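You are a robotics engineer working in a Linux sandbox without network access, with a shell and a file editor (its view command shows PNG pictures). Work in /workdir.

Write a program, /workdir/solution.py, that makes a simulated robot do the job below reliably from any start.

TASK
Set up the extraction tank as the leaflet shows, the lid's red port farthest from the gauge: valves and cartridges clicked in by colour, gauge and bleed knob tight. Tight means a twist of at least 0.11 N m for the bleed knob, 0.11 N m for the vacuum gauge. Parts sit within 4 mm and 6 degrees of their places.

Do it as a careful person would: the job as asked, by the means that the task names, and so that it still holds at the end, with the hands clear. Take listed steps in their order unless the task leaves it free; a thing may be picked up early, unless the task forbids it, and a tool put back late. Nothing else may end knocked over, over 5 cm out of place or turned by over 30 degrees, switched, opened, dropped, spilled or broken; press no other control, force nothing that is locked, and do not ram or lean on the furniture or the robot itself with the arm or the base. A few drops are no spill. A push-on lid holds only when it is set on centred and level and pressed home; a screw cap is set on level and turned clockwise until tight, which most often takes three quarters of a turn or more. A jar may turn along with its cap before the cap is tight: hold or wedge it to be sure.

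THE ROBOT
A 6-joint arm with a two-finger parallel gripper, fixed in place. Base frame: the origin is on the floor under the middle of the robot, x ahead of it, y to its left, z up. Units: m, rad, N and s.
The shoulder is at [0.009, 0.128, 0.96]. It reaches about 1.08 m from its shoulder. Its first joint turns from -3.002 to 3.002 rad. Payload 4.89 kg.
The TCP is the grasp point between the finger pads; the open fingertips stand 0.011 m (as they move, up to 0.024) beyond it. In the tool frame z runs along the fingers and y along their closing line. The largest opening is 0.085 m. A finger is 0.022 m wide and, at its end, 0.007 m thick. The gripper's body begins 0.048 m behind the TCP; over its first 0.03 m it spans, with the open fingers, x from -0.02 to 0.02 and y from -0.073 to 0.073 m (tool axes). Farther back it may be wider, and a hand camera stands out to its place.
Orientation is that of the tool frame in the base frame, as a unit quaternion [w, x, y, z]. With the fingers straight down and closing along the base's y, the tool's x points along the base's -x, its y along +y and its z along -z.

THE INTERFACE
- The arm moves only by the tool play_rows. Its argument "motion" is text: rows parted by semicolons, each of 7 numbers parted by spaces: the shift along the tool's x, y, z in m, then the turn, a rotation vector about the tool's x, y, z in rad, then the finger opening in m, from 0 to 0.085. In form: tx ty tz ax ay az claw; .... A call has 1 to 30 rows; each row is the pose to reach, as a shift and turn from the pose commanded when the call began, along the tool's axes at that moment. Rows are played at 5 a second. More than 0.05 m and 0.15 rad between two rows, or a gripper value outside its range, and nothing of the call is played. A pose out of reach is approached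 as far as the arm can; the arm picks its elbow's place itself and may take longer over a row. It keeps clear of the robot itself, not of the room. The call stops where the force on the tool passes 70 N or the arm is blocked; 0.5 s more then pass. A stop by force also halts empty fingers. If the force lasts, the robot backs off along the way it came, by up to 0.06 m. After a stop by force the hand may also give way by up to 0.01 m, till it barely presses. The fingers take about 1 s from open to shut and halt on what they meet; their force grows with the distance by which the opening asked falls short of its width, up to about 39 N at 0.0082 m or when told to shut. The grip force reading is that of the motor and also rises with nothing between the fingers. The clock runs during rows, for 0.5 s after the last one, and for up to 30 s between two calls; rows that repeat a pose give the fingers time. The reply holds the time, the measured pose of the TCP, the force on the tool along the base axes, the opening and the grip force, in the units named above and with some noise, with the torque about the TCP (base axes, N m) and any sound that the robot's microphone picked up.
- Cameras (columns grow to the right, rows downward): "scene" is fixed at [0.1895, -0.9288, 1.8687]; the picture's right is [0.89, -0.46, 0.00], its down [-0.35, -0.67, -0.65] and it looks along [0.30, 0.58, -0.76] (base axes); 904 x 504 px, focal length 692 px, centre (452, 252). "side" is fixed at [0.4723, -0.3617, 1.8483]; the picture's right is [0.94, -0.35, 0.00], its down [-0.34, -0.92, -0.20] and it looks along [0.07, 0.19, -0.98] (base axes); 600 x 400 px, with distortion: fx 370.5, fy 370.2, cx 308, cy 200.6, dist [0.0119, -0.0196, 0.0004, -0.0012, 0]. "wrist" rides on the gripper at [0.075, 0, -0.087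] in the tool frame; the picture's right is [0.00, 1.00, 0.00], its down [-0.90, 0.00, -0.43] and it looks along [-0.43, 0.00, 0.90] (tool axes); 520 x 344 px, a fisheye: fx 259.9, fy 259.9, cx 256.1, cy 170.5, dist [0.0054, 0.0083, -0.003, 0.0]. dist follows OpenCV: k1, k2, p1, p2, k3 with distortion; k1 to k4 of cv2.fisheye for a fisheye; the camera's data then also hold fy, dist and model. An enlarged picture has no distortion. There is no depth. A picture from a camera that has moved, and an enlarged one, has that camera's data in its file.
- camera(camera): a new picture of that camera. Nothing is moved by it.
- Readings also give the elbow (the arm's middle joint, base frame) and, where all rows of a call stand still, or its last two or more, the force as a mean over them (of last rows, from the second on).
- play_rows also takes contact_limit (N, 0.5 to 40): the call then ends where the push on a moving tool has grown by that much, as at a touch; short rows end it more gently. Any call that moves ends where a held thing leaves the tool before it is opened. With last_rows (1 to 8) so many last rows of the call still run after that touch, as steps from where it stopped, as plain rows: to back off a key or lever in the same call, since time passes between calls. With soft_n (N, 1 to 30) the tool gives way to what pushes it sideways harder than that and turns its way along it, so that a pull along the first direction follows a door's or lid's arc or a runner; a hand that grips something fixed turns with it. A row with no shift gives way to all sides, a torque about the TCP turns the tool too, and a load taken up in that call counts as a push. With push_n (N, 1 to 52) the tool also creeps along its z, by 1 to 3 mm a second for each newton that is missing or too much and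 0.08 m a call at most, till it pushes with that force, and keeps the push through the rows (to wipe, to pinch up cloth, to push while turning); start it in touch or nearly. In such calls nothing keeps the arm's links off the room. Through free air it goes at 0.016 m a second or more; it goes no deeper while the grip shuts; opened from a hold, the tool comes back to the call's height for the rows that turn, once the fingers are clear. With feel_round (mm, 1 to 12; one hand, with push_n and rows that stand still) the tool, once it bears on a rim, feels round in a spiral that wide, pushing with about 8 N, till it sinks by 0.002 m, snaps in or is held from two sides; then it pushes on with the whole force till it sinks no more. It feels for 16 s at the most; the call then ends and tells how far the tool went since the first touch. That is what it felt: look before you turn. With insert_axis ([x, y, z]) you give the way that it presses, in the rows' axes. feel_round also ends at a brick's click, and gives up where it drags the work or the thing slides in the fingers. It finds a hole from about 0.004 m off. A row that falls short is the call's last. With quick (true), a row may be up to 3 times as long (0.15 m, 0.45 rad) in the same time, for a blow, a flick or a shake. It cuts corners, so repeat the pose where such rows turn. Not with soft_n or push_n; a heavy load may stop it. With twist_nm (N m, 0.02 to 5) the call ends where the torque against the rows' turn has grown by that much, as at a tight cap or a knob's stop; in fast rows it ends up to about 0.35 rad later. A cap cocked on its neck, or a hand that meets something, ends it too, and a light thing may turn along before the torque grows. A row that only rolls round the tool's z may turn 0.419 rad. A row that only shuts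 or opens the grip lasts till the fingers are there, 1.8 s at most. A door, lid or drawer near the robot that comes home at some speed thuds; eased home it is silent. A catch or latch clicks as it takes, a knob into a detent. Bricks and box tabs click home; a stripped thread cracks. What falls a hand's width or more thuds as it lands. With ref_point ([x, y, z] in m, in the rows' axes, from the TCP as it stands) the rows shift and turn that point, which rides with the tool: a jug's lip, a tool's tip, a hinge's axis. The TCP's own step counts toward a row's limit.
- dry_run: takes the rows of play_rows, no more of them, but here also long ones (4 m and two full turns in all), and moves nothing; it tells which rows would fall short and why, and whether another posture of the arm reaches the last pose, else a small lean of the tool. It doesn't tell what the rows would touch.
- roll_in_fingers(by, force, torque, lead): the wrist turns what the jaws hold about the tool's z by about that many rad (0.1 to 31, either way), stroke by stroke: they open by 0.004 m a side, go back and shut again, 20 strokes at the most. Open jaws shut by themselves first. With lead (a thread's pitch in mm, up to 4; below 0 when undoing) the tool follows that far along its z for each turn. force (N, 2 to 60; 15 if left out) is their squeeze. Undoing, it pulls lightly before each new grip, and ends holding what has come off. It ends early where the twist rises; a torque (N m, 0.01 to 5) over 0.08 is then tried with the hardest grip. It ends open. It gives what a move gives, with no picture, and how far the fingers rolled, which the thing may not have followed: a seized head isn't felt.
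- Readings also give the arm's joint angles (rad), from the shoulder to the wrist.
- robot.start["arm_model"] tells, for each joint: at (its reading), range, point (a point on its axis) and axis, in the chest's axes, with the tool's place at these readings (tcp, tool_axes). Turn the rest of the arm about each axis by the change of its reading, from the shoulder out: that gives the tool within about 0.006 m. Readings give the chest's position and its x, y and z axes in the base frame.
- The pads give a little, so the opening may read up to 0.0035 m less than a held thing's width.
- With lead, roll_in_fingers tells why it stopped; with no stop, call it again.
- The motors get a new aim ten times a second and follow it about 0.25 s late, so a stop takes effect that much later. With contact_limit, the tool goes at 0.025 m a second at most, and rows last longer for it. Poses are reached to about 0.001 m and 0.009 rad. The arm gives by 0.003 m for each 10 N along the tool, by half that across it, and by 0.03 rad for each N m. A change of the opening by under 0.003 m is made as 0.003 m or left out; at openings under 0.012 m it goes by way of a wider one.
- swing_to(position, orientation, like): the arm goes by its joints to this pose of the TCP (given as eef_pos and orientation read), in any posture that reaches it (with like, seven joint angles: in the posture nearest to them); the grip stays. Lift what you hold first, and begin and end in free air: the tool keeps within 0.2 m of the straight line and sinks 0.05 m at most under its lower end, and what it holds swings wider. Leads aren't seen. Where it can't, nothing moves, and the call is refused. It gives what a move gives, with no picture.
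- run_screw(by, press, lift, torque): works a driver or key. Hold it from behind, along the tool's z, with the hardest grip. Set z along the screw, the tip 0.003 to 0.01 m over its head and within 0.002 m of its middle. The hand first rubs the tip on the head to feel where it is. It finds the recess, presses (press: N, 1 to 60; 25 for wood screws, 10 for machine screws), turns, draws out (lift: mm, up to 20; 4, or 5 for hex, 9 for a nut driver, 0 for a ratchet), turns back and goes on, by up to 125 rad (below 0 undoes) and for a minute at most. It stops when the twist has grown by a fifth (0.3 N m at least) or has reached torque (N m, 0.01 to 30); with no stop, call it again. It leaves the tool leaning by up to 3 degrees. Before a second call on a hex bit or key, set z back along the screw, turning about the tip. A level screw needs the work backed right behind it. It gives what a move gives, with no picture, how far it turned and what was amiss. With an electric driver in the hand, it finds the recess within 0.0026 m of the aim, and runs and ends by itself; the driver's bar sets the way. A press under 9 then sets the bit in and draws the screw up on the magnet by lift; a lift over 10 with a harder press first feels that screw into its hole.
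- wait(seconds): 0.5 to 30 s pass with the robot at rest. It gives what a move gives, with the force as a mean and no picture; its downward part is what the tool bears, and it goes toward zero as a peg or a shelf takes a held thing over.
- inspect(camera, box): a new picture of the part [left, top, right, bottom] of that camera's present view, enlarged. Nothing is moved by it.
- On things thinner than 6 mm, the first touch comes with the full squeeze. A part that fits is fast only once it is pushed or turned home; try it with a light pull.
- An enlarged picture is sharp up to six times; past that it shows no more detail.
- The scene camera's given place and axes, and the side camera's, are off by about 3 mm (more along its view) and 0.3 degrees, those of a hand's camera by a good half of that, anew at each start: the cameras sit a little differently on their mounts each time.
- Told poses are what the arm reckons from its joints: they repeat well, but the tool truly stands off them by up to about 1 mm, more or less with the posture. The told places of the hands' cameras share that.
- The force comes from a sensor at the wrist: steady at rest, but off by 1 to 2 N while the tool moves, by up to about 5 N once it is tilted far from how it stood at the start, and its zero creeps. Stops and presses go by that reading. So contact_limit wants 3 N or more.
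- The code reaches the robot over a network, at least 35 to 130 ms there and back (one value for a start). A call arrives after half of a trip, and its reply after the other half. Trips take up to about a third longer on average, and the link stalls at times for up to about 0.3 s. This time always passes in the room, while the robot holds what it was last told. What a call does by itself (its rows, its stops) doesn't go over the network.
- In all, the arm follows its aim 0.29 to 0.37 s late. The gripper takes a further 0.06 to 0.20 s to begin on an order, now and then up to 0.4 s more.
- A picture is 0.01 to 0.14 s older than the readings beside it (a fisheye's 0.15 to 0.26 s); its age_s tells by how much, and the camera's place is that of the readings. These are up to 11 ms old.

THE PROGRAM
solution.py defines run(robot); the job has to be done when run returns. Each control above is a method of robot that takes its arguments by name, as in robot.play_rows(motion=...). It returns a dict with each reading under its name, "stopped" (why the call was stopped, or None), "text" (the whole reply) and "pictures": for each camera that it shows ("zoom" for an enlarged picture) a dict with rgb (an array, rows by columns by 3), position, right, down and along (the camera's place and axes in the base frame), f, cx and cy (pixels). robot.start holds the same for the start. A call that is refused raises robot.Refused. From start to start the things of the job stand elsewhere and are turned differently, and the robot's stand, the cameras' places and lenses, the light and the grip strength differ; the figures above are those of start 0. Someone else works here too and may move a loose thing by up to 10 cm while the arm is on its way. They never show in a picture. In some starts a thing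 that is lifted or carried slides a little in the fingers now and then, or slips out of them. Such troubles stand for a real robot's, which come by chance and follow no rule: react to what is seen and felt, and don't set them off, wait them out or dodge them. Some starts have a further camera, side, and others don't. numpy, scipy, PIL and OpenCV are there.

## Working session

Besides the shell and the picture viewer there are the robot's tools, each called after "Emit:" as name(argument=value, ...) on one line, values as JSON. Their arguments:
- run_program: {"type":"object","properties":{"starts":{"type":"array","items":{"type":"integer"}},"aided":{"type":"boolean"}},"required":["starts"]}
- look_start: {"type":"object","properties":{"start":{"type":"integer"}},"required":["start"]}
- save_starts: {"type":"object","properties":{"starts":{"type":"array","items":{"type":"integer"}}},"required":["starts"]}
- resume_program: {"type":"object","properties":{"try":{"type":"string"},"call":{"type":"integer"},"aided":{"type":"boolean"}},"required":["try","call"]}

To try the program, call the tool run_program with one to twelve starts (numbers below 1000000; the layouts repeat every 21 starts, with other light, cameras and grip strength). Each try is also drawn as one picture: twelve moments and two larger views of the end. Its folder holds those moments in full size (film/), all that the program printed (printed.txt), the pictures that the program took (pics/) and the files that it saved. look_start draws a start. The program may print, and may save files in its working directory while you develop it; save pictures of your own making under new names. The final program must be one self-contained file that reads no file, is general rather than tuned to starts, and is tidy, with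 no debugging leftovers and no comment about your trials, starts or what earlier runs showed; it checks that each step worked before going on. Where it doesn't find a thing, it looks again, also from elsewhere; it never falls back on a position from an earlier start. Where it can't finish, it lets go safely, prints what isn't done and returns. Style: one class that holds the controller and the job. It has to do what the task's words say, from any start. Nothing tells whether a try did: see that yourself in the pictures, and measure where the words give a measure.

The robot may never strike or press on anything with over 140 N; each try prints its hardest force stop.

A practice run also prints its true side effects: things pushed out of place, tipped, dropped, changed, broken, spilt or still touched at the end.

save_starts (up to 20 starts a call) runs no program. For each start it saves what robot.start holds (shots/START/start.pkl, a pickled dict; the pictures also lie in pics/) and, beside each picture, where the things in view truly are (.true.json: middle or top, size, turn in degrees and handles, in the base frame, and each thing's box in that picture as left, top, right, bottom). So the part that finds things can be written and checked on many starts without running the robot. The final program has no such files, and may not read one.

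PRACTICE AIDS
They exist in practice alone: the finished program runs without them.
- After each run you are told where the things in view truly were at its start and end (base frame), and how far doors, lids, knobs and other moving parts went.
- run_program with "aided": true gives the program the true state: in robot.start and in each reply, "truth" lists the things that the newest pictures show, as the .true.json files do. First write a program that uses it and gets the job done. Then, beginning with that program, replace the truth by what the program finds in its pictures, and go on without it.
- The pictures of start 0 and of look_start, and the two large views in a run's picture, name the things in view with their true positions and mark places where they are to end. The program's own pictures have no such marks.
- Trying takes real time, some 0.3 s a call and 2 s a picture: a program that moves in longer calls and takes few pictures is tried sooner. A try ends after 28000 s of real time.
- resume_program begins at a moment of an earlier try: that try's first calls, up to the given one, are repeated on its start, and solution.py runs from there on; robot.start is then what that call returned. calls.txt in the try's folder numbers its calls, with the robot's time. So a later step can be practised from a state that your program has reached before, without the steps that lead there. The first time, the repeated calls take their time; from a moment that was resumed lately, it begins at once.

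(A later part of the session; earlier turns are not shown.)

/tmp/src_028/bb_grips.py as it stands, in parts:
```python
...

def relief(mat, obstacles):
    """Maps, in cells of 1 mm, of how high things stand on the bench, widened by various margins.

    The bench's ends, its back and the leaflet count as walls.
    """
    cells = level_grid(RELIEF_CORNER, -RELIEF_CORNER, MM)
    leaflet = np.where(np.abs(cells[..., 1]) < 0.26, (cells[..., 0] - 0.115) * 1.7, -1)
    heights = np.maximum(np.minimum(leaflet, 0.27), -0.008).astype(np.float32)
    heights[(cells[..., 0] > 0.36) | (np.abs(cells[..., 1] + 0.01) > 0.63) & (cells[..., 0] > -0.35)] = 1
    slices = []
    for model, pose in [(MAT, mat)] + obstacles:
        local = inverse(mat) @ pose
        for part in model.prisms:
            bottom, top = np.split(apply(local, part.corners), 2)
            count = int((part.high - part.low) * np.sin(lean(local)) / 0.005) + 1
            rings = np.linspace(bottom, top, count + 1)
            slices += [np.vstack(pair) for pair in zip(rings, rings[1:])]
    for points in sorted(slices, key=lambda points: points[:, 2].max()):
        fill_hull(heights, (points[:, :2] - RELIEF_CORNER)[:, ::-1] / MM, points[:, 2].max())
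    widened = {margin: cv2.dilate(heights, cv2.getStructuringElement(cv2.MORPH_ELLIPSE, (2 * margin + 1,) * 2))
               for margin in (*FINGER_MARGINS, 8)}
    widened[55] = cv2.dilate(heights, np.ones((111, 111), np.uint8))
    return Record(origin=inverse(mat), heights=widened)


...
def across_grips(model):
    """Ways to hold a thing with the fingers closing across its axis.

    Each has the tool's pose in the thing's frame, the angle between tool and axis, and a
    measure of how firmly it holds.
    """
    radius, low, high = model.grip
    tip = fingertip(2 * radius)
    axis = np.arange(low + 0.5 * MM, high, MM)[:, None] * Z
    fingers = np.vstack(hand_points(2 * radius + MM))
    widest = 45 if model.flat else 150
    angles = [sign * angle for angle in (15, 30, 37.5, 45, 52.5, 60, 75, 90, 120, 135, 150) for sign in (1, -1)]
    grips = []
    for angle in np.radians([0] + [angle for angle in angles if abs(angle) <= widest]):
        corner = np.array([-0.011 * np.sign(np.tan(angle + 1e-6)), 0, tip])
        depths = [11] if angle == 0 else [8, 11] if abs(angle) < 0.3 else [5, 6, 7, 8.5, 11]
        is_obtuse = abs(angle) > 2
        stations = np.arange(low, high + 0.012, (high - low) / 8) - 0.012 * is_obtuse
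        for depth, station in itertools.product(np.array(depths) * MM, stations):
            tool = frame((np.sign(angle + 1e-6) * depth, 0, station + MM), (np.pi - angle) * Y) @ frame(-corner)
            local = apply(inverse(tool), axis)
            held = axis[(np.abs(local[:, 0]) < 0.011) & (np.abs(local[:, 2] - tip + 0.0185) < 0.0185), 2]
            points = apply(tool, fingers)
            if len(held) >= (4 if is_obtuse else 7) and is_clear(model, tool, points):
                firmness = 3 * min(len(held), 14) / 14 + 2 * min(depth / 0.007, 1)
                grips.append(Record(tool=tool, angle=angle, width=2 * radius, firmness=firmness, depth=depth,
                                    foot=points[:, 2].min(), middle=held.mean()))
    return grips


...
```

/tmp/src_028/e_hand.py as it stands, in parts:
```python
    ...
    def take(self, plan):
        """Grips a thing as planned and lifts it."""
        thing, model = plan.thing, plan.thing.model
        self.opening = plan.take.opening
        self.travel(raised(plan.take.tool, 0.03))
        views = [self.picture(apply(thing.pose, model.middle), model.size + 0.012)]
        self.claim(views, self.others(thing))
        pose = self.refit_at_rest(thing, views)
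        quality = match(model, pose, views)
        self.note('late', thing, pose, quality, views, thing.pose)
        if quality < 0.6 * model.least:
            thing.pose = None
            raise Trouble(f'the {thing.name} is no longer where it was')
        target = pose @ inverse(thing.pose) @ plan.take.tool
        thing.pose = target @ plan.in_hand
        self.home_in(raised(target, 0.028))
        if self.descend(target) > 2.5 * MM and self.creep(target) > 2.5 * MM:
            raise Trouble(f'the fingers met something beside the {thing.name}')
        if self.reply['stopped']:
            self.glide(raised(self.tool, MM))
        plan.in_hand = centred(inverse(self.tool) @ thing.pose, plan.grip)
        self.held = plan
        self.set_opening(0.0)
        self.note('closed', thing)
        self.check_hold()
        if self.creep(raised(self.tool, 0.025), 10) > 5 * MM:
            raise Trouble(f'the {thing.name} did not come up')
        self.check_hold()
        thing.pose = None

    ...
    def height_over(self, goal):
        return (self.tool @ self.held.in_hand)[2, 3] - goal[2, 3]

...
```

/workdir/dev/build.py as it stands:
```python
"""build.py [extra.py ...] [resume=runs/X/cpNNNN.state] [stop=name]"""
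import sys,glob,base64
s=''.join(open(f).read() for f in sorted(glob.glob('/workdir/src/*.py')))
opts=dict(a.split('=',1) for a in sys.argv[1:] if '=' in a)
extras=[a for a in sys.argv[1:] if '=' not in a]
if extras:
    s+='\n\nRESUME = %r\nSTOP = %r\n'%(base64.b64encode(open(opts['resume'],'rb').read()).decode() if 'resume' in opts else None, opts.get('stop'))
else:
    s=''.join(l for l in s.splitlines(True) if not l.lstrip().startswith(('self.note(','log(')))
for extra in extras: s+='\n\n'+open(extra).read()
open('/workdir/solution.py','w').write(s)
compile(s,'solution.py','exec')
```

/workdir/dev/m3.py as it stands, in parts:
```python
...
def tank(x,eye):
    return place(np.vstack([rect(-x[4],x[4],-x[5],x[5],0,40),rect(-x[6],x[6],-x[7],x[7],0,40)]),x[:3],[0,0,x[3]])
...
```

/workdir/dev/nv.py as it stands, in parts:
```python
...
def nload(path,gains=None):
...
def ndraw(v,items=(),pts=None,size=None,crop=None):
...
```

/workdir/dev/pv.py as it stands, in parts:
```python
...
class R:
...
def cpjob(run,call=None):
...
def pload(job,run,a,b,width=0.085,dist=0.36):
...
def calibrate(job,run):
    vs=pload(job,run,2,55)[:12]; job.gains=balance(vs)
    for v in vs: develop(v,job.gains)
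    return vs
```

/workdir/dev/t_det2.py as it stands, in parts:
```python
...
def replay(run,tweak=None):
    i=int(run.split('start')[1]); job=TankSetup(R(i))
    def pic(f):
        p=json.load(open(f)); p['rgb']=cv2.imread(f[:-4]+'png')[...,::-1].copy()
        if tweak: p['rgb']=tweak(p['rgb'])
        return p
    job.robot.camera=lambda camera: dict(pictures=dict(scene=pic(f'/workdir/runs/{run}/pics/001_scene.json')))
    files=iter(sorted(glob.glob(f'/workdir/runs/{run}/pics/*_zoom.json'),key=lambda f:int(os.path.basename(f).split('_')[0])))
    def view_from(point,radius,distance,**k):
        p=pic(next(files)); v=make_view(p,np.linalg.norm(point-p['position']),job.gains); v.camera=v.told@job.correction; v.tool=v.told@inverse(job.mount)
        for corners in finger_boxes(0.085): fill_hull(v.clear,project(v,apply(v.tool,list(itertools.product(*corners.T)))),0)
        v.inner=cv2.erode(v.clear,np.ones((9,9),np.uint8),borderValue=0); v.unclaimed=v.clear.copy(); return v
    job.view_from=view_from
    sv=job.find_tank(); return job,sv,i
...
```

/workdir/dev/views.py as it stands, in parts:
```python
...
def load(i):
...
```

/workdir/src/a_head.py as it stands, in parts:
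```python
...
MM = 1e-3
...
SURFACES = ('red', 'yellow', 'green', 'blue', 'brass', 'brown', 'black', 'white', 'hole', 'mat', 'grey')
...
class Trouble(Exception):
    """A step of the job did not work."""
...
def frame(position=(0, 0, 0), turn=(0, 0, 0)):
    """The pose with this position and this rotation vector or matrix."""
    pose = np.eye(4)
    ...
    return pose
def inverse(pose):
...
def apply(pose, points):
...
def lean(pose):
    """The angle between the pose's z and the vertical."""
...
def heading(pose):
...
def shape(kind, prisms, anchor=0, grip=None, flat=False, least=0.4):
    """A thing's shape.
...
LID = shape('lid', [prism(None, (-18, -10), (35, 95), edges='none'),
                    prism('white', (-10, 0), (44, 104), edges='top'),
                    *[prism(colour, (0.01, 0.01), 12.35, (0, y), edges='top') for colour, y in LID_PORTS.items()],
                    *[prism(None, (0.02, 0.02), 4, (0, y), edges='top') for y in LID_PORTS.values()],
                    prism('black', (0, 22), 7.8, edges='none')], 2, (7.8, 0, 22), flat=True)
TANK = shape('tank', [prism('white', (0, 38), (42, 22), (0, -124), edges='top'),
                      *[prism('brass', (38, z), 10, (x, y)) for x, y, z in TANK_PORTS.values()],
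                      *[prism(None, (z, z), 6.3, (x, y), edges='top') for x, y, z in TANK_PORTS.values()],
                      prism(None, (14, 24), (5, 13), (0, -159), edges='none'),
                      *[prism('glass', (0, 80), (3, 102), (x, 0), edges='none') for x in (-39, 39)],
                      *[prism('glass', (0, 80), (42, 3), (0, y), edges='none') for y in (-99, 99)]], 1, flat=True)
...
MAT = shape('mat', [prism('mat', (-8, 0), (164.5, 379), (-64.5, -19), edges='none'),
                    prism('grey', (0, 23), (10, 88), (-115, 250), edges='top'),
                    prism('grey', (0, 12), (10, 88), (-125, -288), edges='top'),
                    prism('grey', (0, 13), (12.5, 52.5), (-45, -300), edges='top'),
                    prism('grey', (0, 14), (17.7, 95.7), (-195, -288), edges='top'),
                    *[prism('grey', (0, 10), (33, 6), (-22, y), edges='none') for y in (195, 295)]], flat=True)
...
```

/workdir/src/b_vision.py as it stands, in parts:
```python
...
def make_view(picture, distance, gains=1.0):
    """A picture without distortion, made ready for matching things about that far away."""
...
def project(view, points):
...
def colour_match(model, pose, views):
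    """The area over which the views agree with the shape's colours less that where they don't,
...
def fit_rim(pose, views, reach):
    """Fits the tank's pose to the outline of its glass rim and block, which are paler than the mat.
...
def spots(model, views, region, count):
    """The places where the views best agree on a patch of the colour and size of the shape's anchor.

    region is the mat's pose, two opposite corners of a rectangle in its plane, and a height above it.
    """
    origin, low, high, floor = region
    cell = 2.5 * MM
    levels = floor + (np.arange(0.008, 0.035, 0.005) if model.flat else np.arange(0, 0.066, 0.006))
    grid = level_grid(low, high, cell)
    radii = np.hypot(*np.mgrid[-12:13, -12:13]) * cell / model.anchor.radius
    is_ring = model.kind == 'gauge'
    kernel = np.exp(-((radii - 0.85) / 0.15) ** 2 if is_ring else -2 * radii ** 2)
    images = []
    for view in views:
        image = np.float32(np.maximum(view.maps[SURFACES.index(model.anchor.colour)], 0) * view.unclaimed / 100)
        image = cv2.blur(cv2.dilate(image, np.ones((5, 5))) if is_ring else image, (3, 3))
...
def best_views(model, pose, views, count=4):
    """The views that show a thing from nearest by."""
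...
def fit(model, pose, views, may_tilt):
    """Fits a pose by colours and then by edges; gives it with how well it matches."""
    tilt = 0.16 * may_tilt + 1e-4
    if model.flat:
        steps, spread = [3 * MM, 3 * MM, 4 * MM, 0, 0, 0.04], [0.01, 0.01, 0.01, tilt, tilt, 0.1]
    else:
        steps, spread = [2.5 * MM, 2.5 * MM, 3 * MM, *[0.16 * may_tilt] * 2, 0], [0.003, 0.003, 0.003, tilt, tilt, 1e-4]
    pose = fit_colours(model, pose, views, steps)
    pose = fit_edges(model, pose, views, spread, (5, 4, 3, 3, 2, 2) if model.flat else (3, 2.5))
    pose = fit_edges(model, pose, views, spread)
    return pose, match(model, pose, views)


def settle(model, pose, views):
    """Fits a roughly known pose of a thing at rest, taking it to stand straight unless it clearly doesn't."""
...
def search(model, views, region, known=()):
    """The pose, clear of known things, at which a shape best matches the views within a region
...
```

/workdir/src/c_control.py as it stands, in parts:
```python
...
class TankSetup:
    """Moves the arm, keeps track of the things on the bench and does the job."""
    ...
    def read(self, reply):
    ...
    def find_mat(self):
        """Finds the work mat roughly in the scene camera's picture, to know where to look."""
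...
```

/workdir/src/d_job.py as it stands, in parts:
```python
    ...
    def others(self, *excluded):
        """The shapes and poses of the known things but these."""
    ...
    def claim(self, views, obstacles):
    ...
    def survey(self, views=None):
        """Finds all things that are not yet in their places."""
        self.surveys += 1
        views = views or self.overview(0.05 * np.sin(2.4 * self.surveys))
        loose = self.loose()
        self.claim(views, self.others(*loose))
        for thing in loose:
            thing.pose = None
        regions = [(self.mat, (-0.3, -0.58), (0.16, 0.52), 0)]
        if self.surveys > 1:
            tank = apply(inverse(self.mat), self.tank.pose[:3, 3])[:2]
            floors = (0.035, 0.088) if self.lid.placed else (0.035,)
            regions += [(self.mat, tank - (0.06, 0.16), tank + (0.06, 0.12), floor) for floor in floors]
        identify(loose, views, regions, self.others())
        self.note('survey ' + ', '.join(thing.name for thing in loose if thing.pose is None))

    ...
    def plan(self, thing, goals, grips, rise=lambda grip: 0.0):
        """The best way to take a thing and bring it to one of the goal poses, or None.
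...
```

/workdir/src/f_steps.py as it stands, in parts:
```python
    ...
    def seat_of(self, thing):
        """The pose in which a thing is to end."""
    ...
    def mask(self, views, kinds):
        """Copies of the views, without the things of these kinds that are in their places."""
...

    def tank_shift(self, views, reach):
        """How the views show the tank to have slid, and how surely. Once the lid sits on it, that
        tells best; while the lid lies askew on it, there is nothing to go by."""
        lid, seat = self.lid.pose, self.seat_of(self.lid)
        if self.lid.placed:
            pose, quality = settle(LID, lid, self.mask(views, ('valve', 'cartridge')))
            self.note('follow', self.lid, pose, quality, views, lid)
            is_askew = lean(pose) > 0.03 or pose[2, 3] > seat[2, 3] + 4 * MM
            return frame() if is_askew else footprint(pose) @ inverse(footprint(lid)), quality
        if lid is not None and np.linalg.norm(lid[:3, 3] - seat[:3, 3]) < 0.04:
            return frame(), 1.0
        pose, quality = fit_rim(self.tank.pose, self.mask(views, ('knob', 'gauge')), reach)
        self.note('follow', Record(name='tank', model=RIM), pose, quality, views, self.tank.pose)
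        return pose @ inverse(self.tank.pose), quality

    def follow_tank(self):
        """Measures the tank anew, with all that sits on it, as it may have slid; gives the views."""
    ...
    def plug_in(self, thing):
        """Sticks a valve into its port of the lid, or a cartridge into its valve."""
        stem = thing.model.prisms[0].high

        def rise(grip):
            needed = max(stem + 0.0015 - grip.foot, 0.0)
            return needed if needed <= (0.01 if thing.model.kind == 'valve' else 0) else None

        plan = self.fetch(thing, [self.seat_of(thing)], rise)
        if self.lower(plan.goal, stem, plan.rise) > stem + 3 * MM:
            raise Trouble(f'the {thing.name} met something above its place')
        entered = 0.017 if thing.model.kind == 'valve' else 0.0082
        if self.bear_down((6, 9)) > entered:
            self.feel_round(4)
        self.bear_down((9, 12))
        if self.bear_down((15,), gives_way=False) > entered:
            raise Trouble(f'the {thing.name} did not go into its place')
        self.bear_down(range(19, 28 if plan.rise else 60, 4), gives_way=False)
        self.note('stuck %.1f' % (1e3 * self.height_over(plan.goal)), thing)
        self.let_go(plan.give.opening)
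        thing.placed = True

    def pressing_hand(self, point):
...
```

View /tmp/a.png

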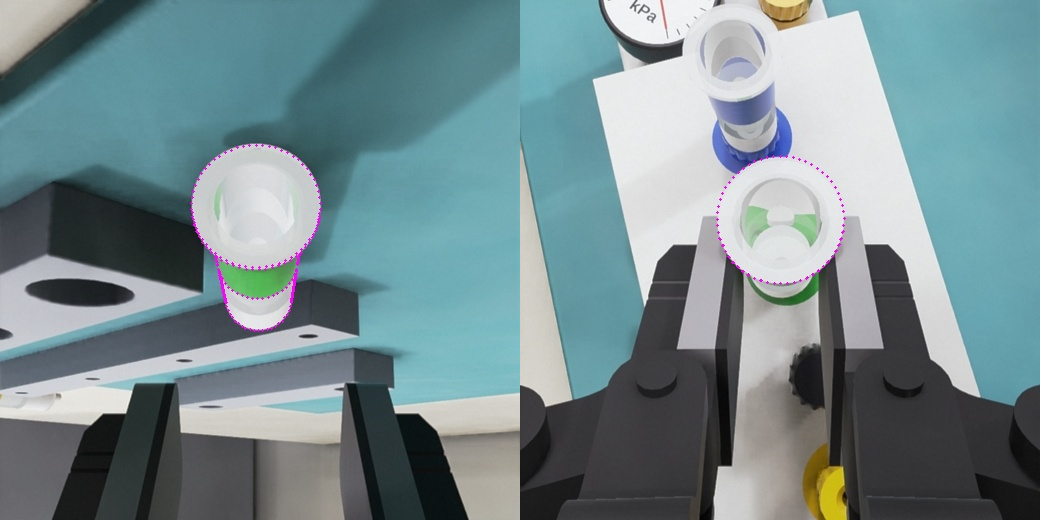

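```bash
cd /workdir
python3 - <<'EOF'
def sub(path, old, new):
    s=open(path).read(); assert s.count(old)==1, (path, old, s.count(old)); open(path,'w').write(s.replace(old,new))
g='src/bb_grips.py'
sub(g,'''def relief(mat, obstacles):''','''def strips(corners, count):
    """Cuts the solid between the first and the second half of the corners into more than count strips."""
    rings = np.linspace(*np.split(corners, 2), int(count) + 2)
    return [np.vstack(pair) for pair in zip(rings, rings[1:])]


def pieces(part, pose):
    """The corners of pieces of a prism, small enough to map its slope at a pose as steps."""
    corners = apply(pose, part.corners)
    if part.radius:
        return strips(corners, (part.high - part.low) * np.sin(lean(pose)) / 0.005)
    across, along = np.abs(2 * part.half * pose[2, :2]) / 0.002
    return [piece for strip in strips(corners[[0, 1, 4, 5, 3, 2, 7, 6]], along)
            for piece in strips(strip[[0, 2, 4, 6, 1, 3, 5, 7]], across)]


def relief(mat, obstacles):''')
sub(g,'''    slices = []
    for model, pose in [(MAT, mat)] + obstacles:
        local = inverse(mat) @ pose
        for part in model.prisms:
            bottom, top = np.split(apply(local, part.corners), 2)
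            count = int((part.high - part.low) * np.sin(lean(local)) / 0.005) + 1
            rings = np.linspace(bottom, top, count + 1)
            slices += [np.vstack(pair) for pair in zip(rings, rings[1:])]
    for points in sorted(slices, key=lambda points: points[:, 2].max()):''','''    solids = [piece for model, pose in [(MAT, mat)] + obstacles
              for part in model.prisms for piece in pieces(part, inverse(mat) @ pose)]
    for points in sorted(solids, key=lambda points: points[:, 2].max()):''')
sub(g,'''    Each has the tool's pose in the thing's frame, the angle between tool and axis, and a
    measure of how firmly it holds.
''','''    Each has the tool's pose in the thing's frame, the angle between tool and axis, and a
    measure of how firmly it holds. Grips that show the camera a cartridge end-on count less.
''')
sub(g,'''        is_obtuse = abs(angle) > 2
''','''        is_obtuse, is_end_on = abs(angle) > 2, model.kind == 'cartridge' and -1.1 < angle < 0
''')
sub(g,'''+ 2 * min(depth / 0.007, 1)
''','''+ 2 * min(depth / 0.007, 1) - 2 * is_end_on
''')
sub('src/e_hand.py',"if quality < 0.6 * model.least:","if quality < 0.12:")
f='src/f_steps.py'
sub(f,'''        self.note('stuck %.1f' % (1e3 * self.height_over(plan.goal)), thing)
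''','''        self.note('stuck %.1f' % (1e3 * self.height_over(plan.goal)), thing)
        if thing.model.kind == 'cartridge' and not self.has_clicked and thing.troubles < self.TRIES / 2:
            raise Trouble(f'the {thing.name} did not click in')
''')
sub(f,'''        pose, quality = fit_rim(self.tank.pose, self.mask(views, ('knob', 'gauge')), reach)
''','''        pose, quality = fit_rim(self.tank.pose, self.mask(views, ('knob', 'gauge')), reach)
        if np.linalg.norm(pose[:3, 3] - self.tank.pose[:3, 3]) > 4 * MM:
            pose = max((pose @ frame(step * Y) for step in np.arange(-0.03, 0.03, MM)),
                       key=lambda trial: self.port_match(trial, views))
''')
sub(f,'''    def tank_shift(self''','''    def port_match(self, pose, views):
        """How well the views show the ports, and what is on them, with the tank at a pose.
        They tell its place along its length better than the rim's short end, which may be covered."""
        return sum(colour_match(thing.model, pose @ inverse(self.tank.pose) @ thing.pose, views)[0]
                   for thing in self.things.values() if thing.placed and thing.model.kind in ('tank', 'knob', 'gauge'))

    def tank_shift(self''')
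EOF
python3 dev/build.py dev/notes.py; cat dev/nv.py | head -30
cat > dev/t_follow.py <<'EOF'
exec(open('/workdir/dev/pv.py').read())
import sys
rng=np.random.default_rng(1)
for run in sys.argv[1:]:
    job=cpjob(run,100000)
    for f in sorted(glob.glob(f'runs/{run}/n*_follow_tank.pkl'))[::3]+sorted(glob.glob(f'runs/{run}/n*_follow_tank.pkl'))[-1:]:
        n=int(os.path.basename(f)[1:4]); d=nload(f'{run}:{n}')
        d,views=(d if isinstance(d,tuple) else (d,d['views']))
        out=[]
        for k in range(3):
            off=frame() if k==0 else frame((*rng.uniform(-.015,.015,2),0),(0,0,rng.uniform(-.05,.05)))
            P=d['tank']@off@inverse(d['tank'])
            for nme,(p,pl) in d['things'].items():
                job.things[nme].pose=None if p is None else (P@p if pl else p); job.things[nme].placed=pl
            t=time.time(); shift,q=job.tank_shift(views,0.025)
            e=inverse(d['pose'])@shift@job.tank.pose
            out.append(f'{(e[:2,3]*1e3).round(1)} q{q:.2f}')
        print(run,n,*out,f'{time.time()-t:.1f}s')
EOF
timeout 560 python3 dev/t_follow.py 029_start40 029_start33 028_start16
```

```text
"""load saved note pickles"""
import sys,glob,pickle,zlib
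exec(''.join(open(f).read() for f in sorted(glob.glob('/workdir/src/*.py'))))
np.set_printoptions(suppress=True,precision=2,linewidth=160)
MODELS={'tank': TANK, 'lid': LID, 'vial holder': HOLDER, 'vacuum gauge': GAUGE,'bleed knob':KNOB}
MODELS.update({f'{c} cartridge': cartridge_shape(c) for c in LID_PORTS}); MODELS.update({f'{c} valve': valve_shape(c) for c in LID_PORTS})
MODELS.update({f'vial {n}':VIAL for n in range(1,5)})
def nload(path,gains=None):
    if not path.endswith('.pkl'):
        run,n=path.split(':'); path=glob.glob(f'/workdir/runs/{run}*/n{int(n):03d}_*.pkl')[0] if '_' not in run else glob.glob(f'/workdir/runs/{run}/n{int(n):03d}_*.pkl')[0]
    d=Record(**pickle.load(open(path,'rb'))); vs=[]
    for v in d.views:
        rgb=cv2.imdecode(v['jpg'],1) if 'jpg' in v else v['rgb']
        T=v['told']
        w=make_view(dict(rgb=rgb,position=T[:3,3],right=T[:3,0],down=T[:3,1],along=T[:3,2],f=v['f'],cx=v['centre'][0]+.5,cy=v['centre'][1]+.5),v['pixel']*v['f'],getattr(d,'gains',1.0) if gains is None else gains)
        un=lambda b: np.frombuffer(zlib.decompress(b),np.uint8).reshape(rgb.shape[:2]).copy() if isinstance(b,bytes) else b
        w.clear=un(v['clear']); w.unclaimed=un(v['unclaimed']); w.tool=v['tool']
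        w.inner=cv2.erode(w.clear,np.ones((9,9),np.uint8),borderValue=0); vs.append(w)
    d.views=vs; d.model=MODELS.get(d.name); d.path=path
    return d
def ndraw(v,items=(),pts=None,size=None,crop=None):
    im=v.rgb.copy()
    for model,pose in items:
        e=visible_edges(model,apply(inverse(pose),v.camera[:3,3]),6*v.pixel)
        for p in project(v,apply(pose,e[:,:3])): cv2.circle(im,tuple(int(x) for x in np.round(p*16)),12,(255,0,255),-1,cv2.LINE_AA,4)
    if pts is not None:
        for p in project(v,pts): cv2.circle(im,tuple(int(x) for x in np.round(p*16)),16,(255,0,0),-1,cv2.LINE_AA,4)
    if crop is not None:
        c,r=crop; p=project(v,c); h=r/ (np.linalg.norm(c-v.camera[:3,3])/v.f)
        s=(size or 400)/(2*h); im=cv2.warpAffine(im,np.array([[s,0,-s*(p[0]-h)],[0,s,-s*(p[1]-h)]]),(size or 400,)*2,flags=cv2.INTER_CUBIC)Traceback (most recent call last):
  File "/workdir/dev/t_follow.py", line 8, in <module>
    d,views=(d if isinstance(d,tuple) else (d,d['views']))
                                              ~^^^^^^^^^
TypeError: 'types.SimpleNamespace' object is not subscriptable
```

```bash
cd /workdir && sed -i "s/        d,views=(d if isinstance(d,tuple) else (d,d\['views'\]))/        views=d.views; d=vars(d)/" dev/t_follow.py && timeout 560 python3 dev/t_follow.py 029_start40 029_start33 028_start16
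```

```text
029_start40 4 [ 0.1 -0.1] q0.97 [ 0.1 -1.2] q0.92 [ 0. -1.] q0.94 0.2s
029_start40 17 [ 0.1 -0.2] q0.97 [ 0.  -1.1] q0.92 [ 0.  -0.5] q0.79 0.3s
029_start40 35 [-0.  0.] q0.97 [-0.  -1.1] q0.90 [-0. -1.] q0.93 0.2s
029_start40 44 [0.  0.1] q0.84 [ 0.1 16.2] q0.85 [ 0.1 16.1] q0.84 0.2s
029_start40 48 [ 0.  -0.1] q0.86 [ 0.  17.2] q0.83 [ 0.1 16.8] q0.85 0.3s
029_start33 4 [0. 0.] q0.96 [ 0.1 -1. ] q0.96 [ 0. -1.] q0.93 0.3s
029_start33 17 [ 0.1 -0.1] q0.96 [ 0.1 -1.2] q0.85 [ 0.1 -1. ] q0.93 0.3s
029_start33 35 [ 0.  -0.1] q0.97 [0. 0.] q0.95 [0. 0.] q0.96 0.2s
029_start33 35 [ 0.  -0.1] q0.97 [ 0.  -0.1] q0.92 [-0.  -0.1] q0.92 0.2s
028_start16 4 [ 0.1 -0.1] q0.98 [ 0.1 -2. ] q0.97 [ 0.1 -1. ] q0.95 0.2s
028_start16 17 [0.1 0. ] q0.97 [0. 0.] q0.94 [0.  0.1] q0.92 0.2s
028_start16 35 [ 0.  -0.1] q0.97 [ 0.  -0.1] q0.95 [ 0.  -0.1] q0.92 0.2s
028_start16 35 [ 0.  -0.1] q0.97 [-0.  -0.2] q0.93 [ 0. -0.] q0.91 0.2s
```

```bash
cd /workdir && python3 - <<'EOF'
def sub(path, old, new):
    s=open(path).read(); assert s.count(old)==1, (path, old, s.count(old)); open(path,'w').write(s.replace(old,new))
f='src/f_steps.py'
sub(f,'''        if np.linalg.norm(pose[:3, 3] - self.tank.pose[:3, 3]) > 4 * MM:
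            pose = max((pose @ frame(step * Y) for step in np.arange(-0.03, 0.03, MM)),
                       key=lambda trial: self.port_match(trial, views))
''','''        step = max(np.arange(-0.03, 0.03, MM), key=lambda step: self.port_match(pose @ frame(step * Y), views))
        if abs(step) > 4.5 * MM:
            pose = pose @ frame(step * Y)
''')
EOF
cat > dev/t_follow2.py <<'EOF'
exec(open('/workdir/dev/pv.py').read())
import sys
for run in sys.argv[1:]:
    job=cpjob(run,100000); out=[]
    for f in sorted(glob.glob(f'runs/{run}/n*_follow_tank.pkl')):
        d=nload(f)
        for nme,(p,pl) in d.things.items(): job.things[nme].pose=p; job.things[nme].placed=pl
        out.append(int(round(1e3*max(np.arange(-0.03, 0.03, MM), key=lambda step: job.port_match(d.pose @ frame(step * Y), d.views)))))
    print(run,out)
EOF
timeout 570 python3 dev/t_follow2.py $(cd runs; ls -d 029_* 028_*)
```

```text
028_start0 [-1, 0, 0, 0, 0, 0, 0]
028_start11 [0, 0, 0, 0, 0, 0, 0, 0]
028_start13 [-1, 0, 0, 0, 0, 0, 0]
028_start16 [-1, -1, -1, 0, 0, 0, -1]
028_start17 [0, 0, 0, 0, 0, -1, 0]
028_start23 [0, 0, 0, 0, 0, 0, 0]
028_start26 [-1, 0, 0, 0, 0, 0, 0]
028_start35 [-1, 0, 0, 0, 0, 0, 0, -3, 0]
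028_start36 [-1, 0, -1, 0, 0, 0, -1]
028_start7 [0, -1, 0, -1, 0, 0, 0, 0]
029_start22 [-1, 0, 0, 0, 0, 0, 0]
029_start24 [0, 0, 0, 0, 0, 0, 0]
029_start25 [-1, 0, 0, 0, 0, 0, 0]
029_start27 [-1, 0, 0, 0, 0, 0, 0]
029_start29 [-1, 0, -1, 0, 0, 0, 0]
029_start30 [0, 0, 0, 0, -1, -1, 0]
029_start31 [-1, 0, -1, -1, 0, -1, -1]
029_start33 [-1, -1, 0, -1, 0, 0, 0]
029_start39 [0, -1, 0, 0, 0, 0, 0, 0, 0]
029_start40 [-1, 0, 0, -1, 0, 0, -1, 14, 16, 17, 16, 17]
```

```bash
cd /workdir && python3 - <<'EOF'
def sub(path, old, new):
    s=open(path).read(); assert s.count(old)==1, (path, old, s.count(old)); open(path,'w').write(s.replace(old,new))
v='src/b_vision.py'
sub(v,"np.arange(0.008, 0.035, 0.005) if model.flat","np.arange(0.008, 0.045, 0.005) if model.flat")
sub(v,'''        steps, spread = [3 * MM, 3 * MM, 4 * MM, 0, 0, 0.04], [0.01, 0.01, 0.01, tilt, tilt, 0.1]''',
'''        steps, spread = [3 * MM, 3 * MM, 4 * MM, 0.08 * may_tilt, 0, 0.04], [0.01, 0.01, 0.01, tilt, tilt, 0.1]''')
sub('src/d_job.py',"floors = (0.035, 0.088) if self.lid.placed else (0.035,)","floors = 0.035, 0.088 if self.lid.placed else 0.07")
EOF
cat > dev/t_lid.py <<'EOF'
exec(open('/workdir/dev/pv.py').read())
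run='029_start40'
for a,b in ((468,503),(504,539)):
    job=cpjob(run,439); job.lid.pose=None
    vs=pload(job,run,a,b,width=0.0128); print(len(vs))
    loose=job.loose(); job.claim(vs,job.others(job.lid))
    t=time.time(); pose,q=search(LID,vs,(job.mat,(-0.3,-0.58),(0.16,0.52),0),job.others(job.lid))
    print(None if pose is None else (apply(pose,LID.middle)*1e3, np.degrees(lean(pose)), q), time.time()-t)
    if pose is not None:
        d=nload(f'{run}:41'); p,q=settle(LID,pose,d.views); print(' examine',apply(p,LID.middle)*1e3,np.degrees(lean(p)),q)
job.lid.pose=p
seat=job.seat_of(job.lid)
t=time.time(); plan=job.plan(job.lid,[seat],across_grips(LID),lambda grip: 0.0 if abs(grip.angle) < 0.3 else None)
print(plan and (np.degrees(plan.grip.angle),plan.grip.firmness,plan.grip.foot,plan.merit,plan.take.opening,plan.take.tool[:3,:3]),time.time()-t)
EOF
timeout 570 python3 dev/t_lid.py
```

```text
7
(array([766.99, 449.37, 774.84]), np.float64(0.0008771322410239245), np.float64(0.8722907955932725)) 2.8339312076568604
 examine [774.54 458.14 784.92] 1.845020455249102e-05 0.08266718577593714
10
(array([776.88, 398.25, 802.56]), np.float64(22.70736165985603), np.float64(0.8321731937823118)) 2.565279722213745
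 examine [776.97 398.02 801.93] 22.61268427185188 0.8579843572461555
(np.float64(0.0), 5.0, np.float64(0.006526745970741071), np.float64(11.504084379808694), np.float64(0.0336), array([[-0.24, -0.97,  0.01],
       [-0.9 ,  0.22, -0.38],
       [ 0.37, -0.1 , -0.92]])) 0.8324775695800781
```

```bash
cd /workdir && ls runs/029_start40/pics/*_zoom.json | sed 's/.*\///;s/_zoom.json//' | sort -n | tail -52 | tr '\n' ' '; echo; sed -n '455,472p' runs/029_start40/calls.txt | cut -c1-110; wc -l runs/029_start40/calls.txt
```

```text
483 486 489 492 495 498 512 515 518 521 524 527 530 533 536 539 542 545 548 551 555 558 561 564 567 570 573 576 579 582 585 588 592 595 598 602 605 608 611 614 618 621 624 627 630 635 638 641 644 647 651 654 
455 907.8 s play_rows
456 910.5 s play_rows
457 912.1 s play_rows
458 914.7 s play_rows
459 916.6 s play_rows
460 918.0 s play_rows
461 919.1 s play_rows
462 922.4 s play_rows
463 923.5 s wait
464 923.5 s inspect
465 925.7 s play_rows
466 926.8 s wait
467 926.8 s inspect
468 931.0 s play_rows
469 932.0 s wait
470 932.1 s inspect
471 934.5 s play_rows
472 935.5 s wait
603 runs/029_start40/calls.txt
```

```bash
cd /workdir && sed -i 's/((468,503),(504,539))/((518,551),(555,588))/' dev/t_lid.py && timeout 570 python3 dev/t_lid.py; cat dev/t_det2.py
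```

```text
12
(array([776.84, 398.27, 802.77]), np.float64(22.712007684038582), np.float64(0.827273734773988)) 2.995603084564209
 examine [776.97 398.01 801.93] 22.612105449920076 0.8601296606505711
12
(array([776.84, 398.05, 802.41]), np.float64(22.72654295061683), np.float64(0.8161150681411156)) 3.120232343673706
 examine [776.97 398.01 801.93] 22.61306478473381 0.8592226495962255
(np.float64(0.0), 5.0, np.float64(0.006526745970741071), np.float64(11.50407027992303), np.float64(0.0336), array([[-0.24, -0.97,  0.01],
       [-0.9 ,  0.22, -0.38],
       [ 0.37, -0.1 , -0.92]])) 0.7405636310577393
"""replays find_tank + survey on the saved pictures of runs: t_det2.py RUN..."""
exec(open('/workdir/dev/pv.py').read())
def replay(run,tweak=None):
    i=int(run.split('start')[1]); job=TankSetup(R(i))
    def pic(f):
        p=json.load(open(f)); p['rgb']=cv2.imread(f[:-4]+'png')[...,::-1].copy()
        if tweak: p['rgb']=tweak(p['rgb'])
        return p
    job.robot.camera=lambda camera: dict(pictures=dict(scene=pic(f'/workdir/runs/{run}/pics/001_scene.json')))
    files=iter(sorted(glob.glob(f'/workdir/runs/{run}/pics/*_zoom.json'),key=lambda f:int(os.path.basename(f).split('_')[0])))
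    def view_from(point,radius,distance,**k):
        p=pic(next(files)); v=make_view(p,np.linalg.norm(point-p['position']),job.gains); v.camera=v.told@job.correction; v.tool=v.told@inverse(job.mount)
        for corners in finger_boxes(0.085): fill_hull(v.clear,project(v,apply(v.tool,list(itertools.product(*corners.T)))),0)
        v.inner=cv2.erode(v.clear,np.ones((9,9),np.uint8),borderValue=0); v.unclaimed=v.clear.copy(); return v
    job.view_from=view_from
    sv=job.find_tank(); return job,sv,i
def report(run,tweak=None):
    t0=time.time(); job,sv,i=replay(run,tweak); job.survey(sv); Q=[]
    for th in job.loose():
        if th.pose is None: print(run,th.name,'NONE'); continue
        cc=apply(th.pose,th.model.middle)
        T=min([t for t in truth(i) if t['name']==tname(th.name)],key=lambda t:np.linalg.norm(cc-t['centre']))
        e=(cc-T['centre'])*1e3; tl=np.degrees(lean(th.pose))
        job.claim(sv,job.others(th)); Q.append('%s%d'%(th.model.kind[:2],100*match(th.model,th.pose,best_views(th.model,th.pose,sv))))
        if np.linalg.norm(e)>4.5 or abs(tl-T.get('tilt',0))>8: print(run,th.name,'BAD err',e.round(1),'tilt',round(tl),T.get('tilt'))
    print(run,round(time.time()-t0),'s',rss(),'MB',job.gains,' '.join(Q),flush=True)
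if __name__=='__main__':
    for run in sys.argv[1:]: report(run)
```

```bash
cd /workdir && (timeout 570 python3 dev/t_det2.py 029_start22 029_start24 029_start25 029_start27 029_start29 028_start7 028_start11 028_start13 028_start16 028_start17 > /tmp/d1.txt 2>&1 & timeout 570 python3 dev/t_det2.py 029_start30 029_start31 029_start33 029_start39 029_start40 028_start0 028_start35 028_start36 028_start23 028_start26 > /tmp/d2.txt 2>&1; wait); cat /tmp/d1.txt /tmp/d2.txt | cut -c1-190
```

```text
029_start22 45 s 268 MB [0.88 0.9  0.87] li86 ho93 ga76 ca82 ca62 ca84 ca84 vi43 vi40 vi39 vi39 kn50 va67 va66 va78 va84
029_start24 36 s 272 MB [1.19 1.18 1.14] li88 ho90 ga81 ca84 ca81 ca84 ca87 vi49 vi49 vi48 vi46 kn78 va75 va81 va87 va73
Traceback (most recent call last):
  File "/workdir/dev/t_det2.py", line 28, in <module>
    for run in sys.argv[1:]: report(run)
                             ~~~~~~^^^^^
  File "/workdir/dev/t_det2.py", line 18, in report
    t0=time.time(); job,sv,i=replay(run,tweak); job.survey(sv); Q=[]
                             ~~~~~~^^^^^^^^^^^
  File "/workdir/dev/t_det2.py", line 16, in replay
    sv=job.find_tank(); return job,sv,i
  File "<string>", line 1138, in find_tank
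Trouble: the tank was not found
029_start30 40 s 267 MB [0.98 1.04 1.09] li88 ho84 ga76 ca76 ca74 ca86 ca83 vi55 vi46 vi38 vi31 kn75 va79 va77 va83 va65
029_start31 34 s 270 MB [0.95 0.97 0.97] li87 ho89 ga77 ca78 ca82 ca83 ca77 vi46 vi45 vi44 vi43 kn75 va67 va80 va83 va84
029_start33 43 s 274 MB [0.92 0.98 0.97] li85 ho89 ga78 ca84 ca82 ca86 ca85 vi45 vi38 vi34 vi31 kn71 va79 va82 va68 va70
029_start39 36 s 279 MB [1.3  1.28 1.27] li87 ho95 ga78 ca87 ca77 ca70 ca76 vi51 vi47 vi43 vi41 kn74 va78 va85 va81 va72
029_start40 50 s 283 MB [0.96 0.95 0.95] li87 ho94 ga79 ca71 ca64 ca87 ca83 vi51 vi47 vi34 vi46 kn68 va71 va68 va81 va68
028_start0 38 s 284 MB [0.75 0.74 0.72] li84 ho87 ga79 ca76 ca70 ca75 ca73 vi51 vi47 vi38 vi38 kn82 va80 va70 va81 va72
028_start35 38 s 284 MB [0.99 1.01 1.04] li88 ho89 ga80 ca83 ca77 ca83 ca83 vi43 vi42 vi40 vi37 kn55 va77 va81 va87 va70
028_start36 56 s 284 MB [0.74 0.83 0.89] li85 ho88 ga70 ca73 ca50 ca76 ca76 vi66 vi42 vi40 vi31 kn75 va63 va76 va82 va65
028_start23 54 s 284 MB [0.83 0.86 0.89] li85 ho92 ga76 ca67 ca80 ca81 ca78 vi44 vi44 vi36 vi33 kn64 va67 va75 va84 va62
028_start26 44 s 284 MB [0.7  0.68 0.65] li88 ho83 ga76 ca62 ca63 ca77 ca64 vi49 vi42 vi34 vi34 kn67 va76 va82 va78 va66
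```

```bash
cd /workdir && for r in runs/029_* runs/028_*; do echo -n "$(basename $r): "; head -1 $r/log.txt | cut -c1-60; done; cat > dev/t_tank.py <<'EOF'
exec(open('/workdir/dev/pv.py').read())
for run in sys.argv[1:]:
    i=int(run.split('start')[1]); job=TankSetup(R(i))
    def pic(f):
        p=json.load(open(f)); p['rgb']=cv2.imread(f[:-4]+'png')[...,::-1].copy(); return p
    job.robot.camera=lambda camera: dict(pictures=dict(scene=pic(f'/workdir/runs/{run}/pics/001_scene.json')))
    job.mat=job.find_mat(); true=cpjob(run,70).tank.pose
    views=calibrate(job,run)
    guesses = job.mat, search(TANK, views, (job.mat, (-0.15, -0.25), (0.1, 0), 0))[0]
    out=[]
    for g in guesses:
        if g is None: out.append('None'); continue
        p,q=settle(TANK,g,best_views(TANK,g,views)); e=inverse(true)@p; e0=inverse(true)@g
        out.append(f'{(e0[:3,3]*1e3).round(0)} {np.degrees(heading(e0)):.0f} -> {(e[:3,3]*1e3).round(0)} {np.degrees(heading(e)):.0f} q{q:.2f}')
    print(run,*out,'true q %.2f'%settle(TANK,true,best_views(TANK,true,views))[1],sep=' | ',flush=True)
EOF
(timeout 500 python3 dev/t_tank.py $(cd runs; ls -d 029_*) > /tmp/d1.txt 2>&1 & timeout 500 python3 dev/t_tank.py $(cd runs; ls -d 028_*) > /tmp/d2.txt 2>&1; wait); cat /tmp/d1.txt /tmp/d2.txt
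```

```text
029_start22: [71|55] survey   tcp [ 822.2   74.8 1055.2] w 85.3 F [-1.  -
029_start24: [75|55] survey   tcp [ 733.2  -23.1 1054.5] w 85.2 F [ 0.9  
029_start25: [123|92] survey   tcp [ 780.   -22.  1054.9] w 85.3 F [-0.6 
029_start27: [70|55] survey   tcp [ 768.8  124.9 1058. ] w 85.1 F [ 0.3  
029_start29: [74|55] survey   tcp [ 829.4   25.9 1052.6] w 85.2 F [-0.4  
029_start30: [73|55] survey   tcp [ 777.8   24.  1052.4] w 85.3 F [-0.2 -
029_start31: [72|55] survey   tcp [ 770.7  124.3 1056.3] w 85.2 F [ 0.  -
029_start33: [71|55] survey   tcp [ 540.6 -646.9 1049.9] w 85.2 F [-0.1 -
029_start39: [70|55] survey   tcp [ 729.6   26.6 1055.7] w 85.2 F [-0.5 -
029_start40: [69|55] survey   tcp [ 765.6  125.6 1053.6] w 85.3 F [-0.   
028_start0: [70|55] survey   tcp [ 794.5 -223.5 1054.7] w 85.3 F [ 0.1  
028_start11: [74|55] survey   tcp [ 830.2  -22.6 1052.1] w 85.1 F [-0.1  
028_start13: [73|55] survey   tcp [ 840.9 -173.4 1053.4] w 85.3 F [-0.4  
028_start16: [77|55] survey   tcp [ 833.4  -26.2 1051.3] w 85.1 F [-0.6  
028_start17: [71|55] survey   tcp [ 841.5 -172.2 1053.9] w 85.3 F [-0.8  
028_start23: [73|55] survey   tcp [ 788.6 -123.4 1054.2] w 85.2 F [-1.  -
028_start26: [71|55] survey   tcp [ 830.4  -23.7 1051.2] w 85.1 F [ 0.4 -
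028_start35: [71|55] survey   tcp [ 735.1 -422.3 1050.9] w 85.1 F [ 0.2 -
028_start36: [75|55] survey   tcp [ 831.4  -26.8 1050.1] w 85.1 F [-0.3 -
028_start7: [75|55] survey   tcp [ 823.9   76.1 1053.2] w 85.2 F [-0.2  
029_start22 | [ 5. -5.  2.] 1 -> [-1. -0.  1.] 0 q0.64 | [-1. -0.  1.] 0 -> [-1. -0.  1.] 0 q0.64 | true q 0.64
029_start24 | [4. 6. 2.] 0 -> [1. 0. 0.] 0 q0.77 | [1. 0. 0.] 0 -> [1. 0. 0.] 0 q0.77 | true q 0.77
Traceback (most recent call last):
  File "/workdir/dev/t_tank.py", line 13, in <module>
    p,q=settle(TANK,g,best_views(TANK,g,views)); e=inverse(true)@p; e0=inverse(true)@g
                                                   ~~~~~~~^^^^^^
  File "<string>", line 46, in inverse
TypeError: 'NoneType' object is not subscriptable
028_start0 | [-0. -1.  1.] -0 -> [-3. -0. -0.] 0 q0.62 | [-3. -0. -0.] 0 -> [-3. -0. -0.] 0 q0.62 | true q 0.62
028_start11 | [3. 6. 3.] -0 -> [ 0.  1. -1.] -0 q0.67 | [ 0.  1. -1.] -0 -> [ 0.  1. -1.] -0 q0.67 | true q 0.67
028_start13 | [ 3. -4.  2.] -0 -> [-1.  1. -1.] 0 q0.59 | [-1.  1. -1.] 0 -> [-1.  1. -1.] 0 q0.58 | true q 0.58
028_start16 | [-14.  -3.   1.] 0 -> [ 1. -2. -4.] 0 q0.64 | [ 1. -2. -4.] 0 -> [ 1. -2. -4.] 0 q0.64 | true q 0.64
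028_start17 | [ 2. -6.  2.] -1 -> [ 0.  1. -0.] 0 q0.70 | [ 0.  1. -0.] 0 -> [ 0.  1. -0.] 0 q0.69 | true q 0.70
028_start23 | [2. 3. 3.] 0 -> [-1.  1.  1.] 0 q0.60 | [-1.  1.  1.] 0 -> [-1.  1.  1.] 0 q0.60 | true q 0.60
028_start26 | [ 3. -1.  3.] 0 -> [ 1.  0. -2.] -0 q0.59 | [ 1.  0. -2.] -0 -> [ 1.  0. -2.] -0 q0.59 | true q 0.59
028_start35 | [-4.  6.  1.] -0 -> [ 1.  1. -4.] -0 q0.60 | [ 0.  1. -3.] -0 -> [ 0.  1. -5.] 0 q0.65 | true q 0.69
028_start36 | [-3. 10.  2.] -0 -> [ 0. -2. -4.] -0 q0.58 | [ 1. -2. -4.] -0 -> [ 1. -2. -4.] -0 q0.57 | true q 0.57
028_start7 | [-9. -3.  3.] 1 -> [-0.  1. -1.] 0 q0.70 | [-0.  1. -1.] 0 -> [-0.  1. -1.] 0 q0.70 | true q 0.69
```

```bash
cd /workdir && sed -i 's/true=cpjob(run,70).tank.pose/true=cpjob(run,100).tank.pose/' dev/t_tank.py && timeout 500 python3 dev/t_tank.py 029_start25 029_start27 029_start29 029_start30 029_start31 029_start33 029_start39 029_start40; ls runs/029_start25/pics/*scene.png; cat > /tmp/v.py <<'EOF'
exec(open('/workdir/dev/pv.py').read())
run='029_start25'; job=cpjob(run,100)
vs=pload(job,run,2,55)[:12]
ims=[ndraw(v,[(TANK,job.tank.pose)]) for v in best_views(TANK,job.tank.pose,vs)]
ims=[cv2.resize(i,(390,390)) for i in ims]
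sc=cv2.imread(f'/workdir/runs/{run}/pics/001_scene.png')
top=np.hstack(ims)[...,::-1]; w=max(top.shape[1],sc.shape[1])
cv2.imwrite('/tmp/a.png',np.vstack([np.pad(i,((0,0),(0,w-i.shape[1]),(0,0))) for i in (top,sc)]))
EOF
python3 /tmp/v.py
```

```text
runs/029_start25/pics/000_scene.png
runs/029_start25/pics/001_scene.png
runs/029_start25/pics/044_scene.pngTraceback (most recent call last):
  File "/workdir/dev/t_tank.py", line 15, in <module>
    print(run,*out,'true q %.2f'%settle(TANK,true,best_views(TANK,true,views))[1],sep=' | ',flush=True)
                                 ~~~~~~^^^^^^^^^^^^^^^^^^^^^^^^^^^^^^^^^^^^^^^
  File "<string>", line 632, in settle
  File "<string>", line 620, in fit
  File "<string>", line 510, in fit_edges
ValueError: not enough values to unpack (expected 3, got 0)
Traceback (most recent call last):
  File "/tmp/v.py", line 7, in <module>
    top=np.hstack(ims)[...,::-1]; w=max(top.shape[1],sc.shape[1])
        ~~~~~~~~~^^^^^
ValueError: need at least one array to concatenate
```

View /tmp/a.png

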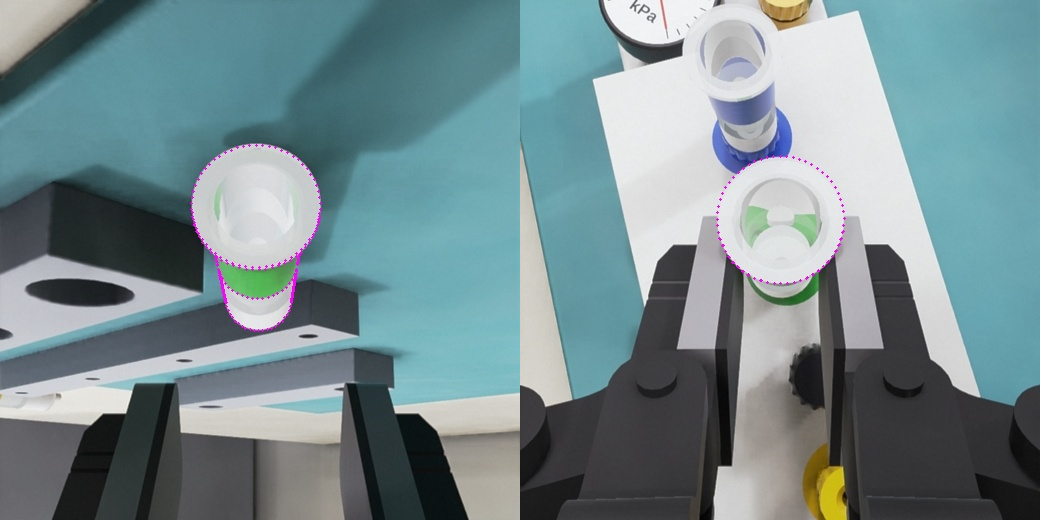

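```bash
cd /workdir && cat > /tmp/v.py <<'EOF'
exec(open('/workdir/dev/pv.py').read())
run='029_start25'; job=cpjob(run,100); ims=[]
for n in ('001','044'):
    p=json.load(open(f'/workdir/runs/{run}/pics/{n}_scene.json')); p['rgb']=cv2.imread(f'/workdir/runs/{run}/pics/{n}_scene.png')[...,::-1].copy()
    job.robot.camera=lambda camera: dict(pictures=dict(scene=p))
    m=job.find_mat(); v=make_view(p,1.2); im=p['rgb'].copy()
    print(m[:3,3],np.degrees(heading(m)), job.mat[:3,3])
    cv2.polylines(im,[np.int32(project(v,apply(m,MAT.anchor.corners[4:])))],True,(255,0,255),1)
    ims.append(np.hstack([im,cv2.cvtColor(np.uint8(v.maps[SURFACES.index('mat')].astype(int)+100),cv2.COLOR_GRAY2RGB)]))
cv2.imwrite('/tmp/a.png',np.vstack(ims)[...,::-1])
EOF
python3 /tmp/v.py
```

```text
[ 0.16 -1.31  0.75] -93.70816881947671 [0.79 0.05 0.75]
[0.8  0.05 0.75] 0.0 [0.79 0.05 0.75]
```

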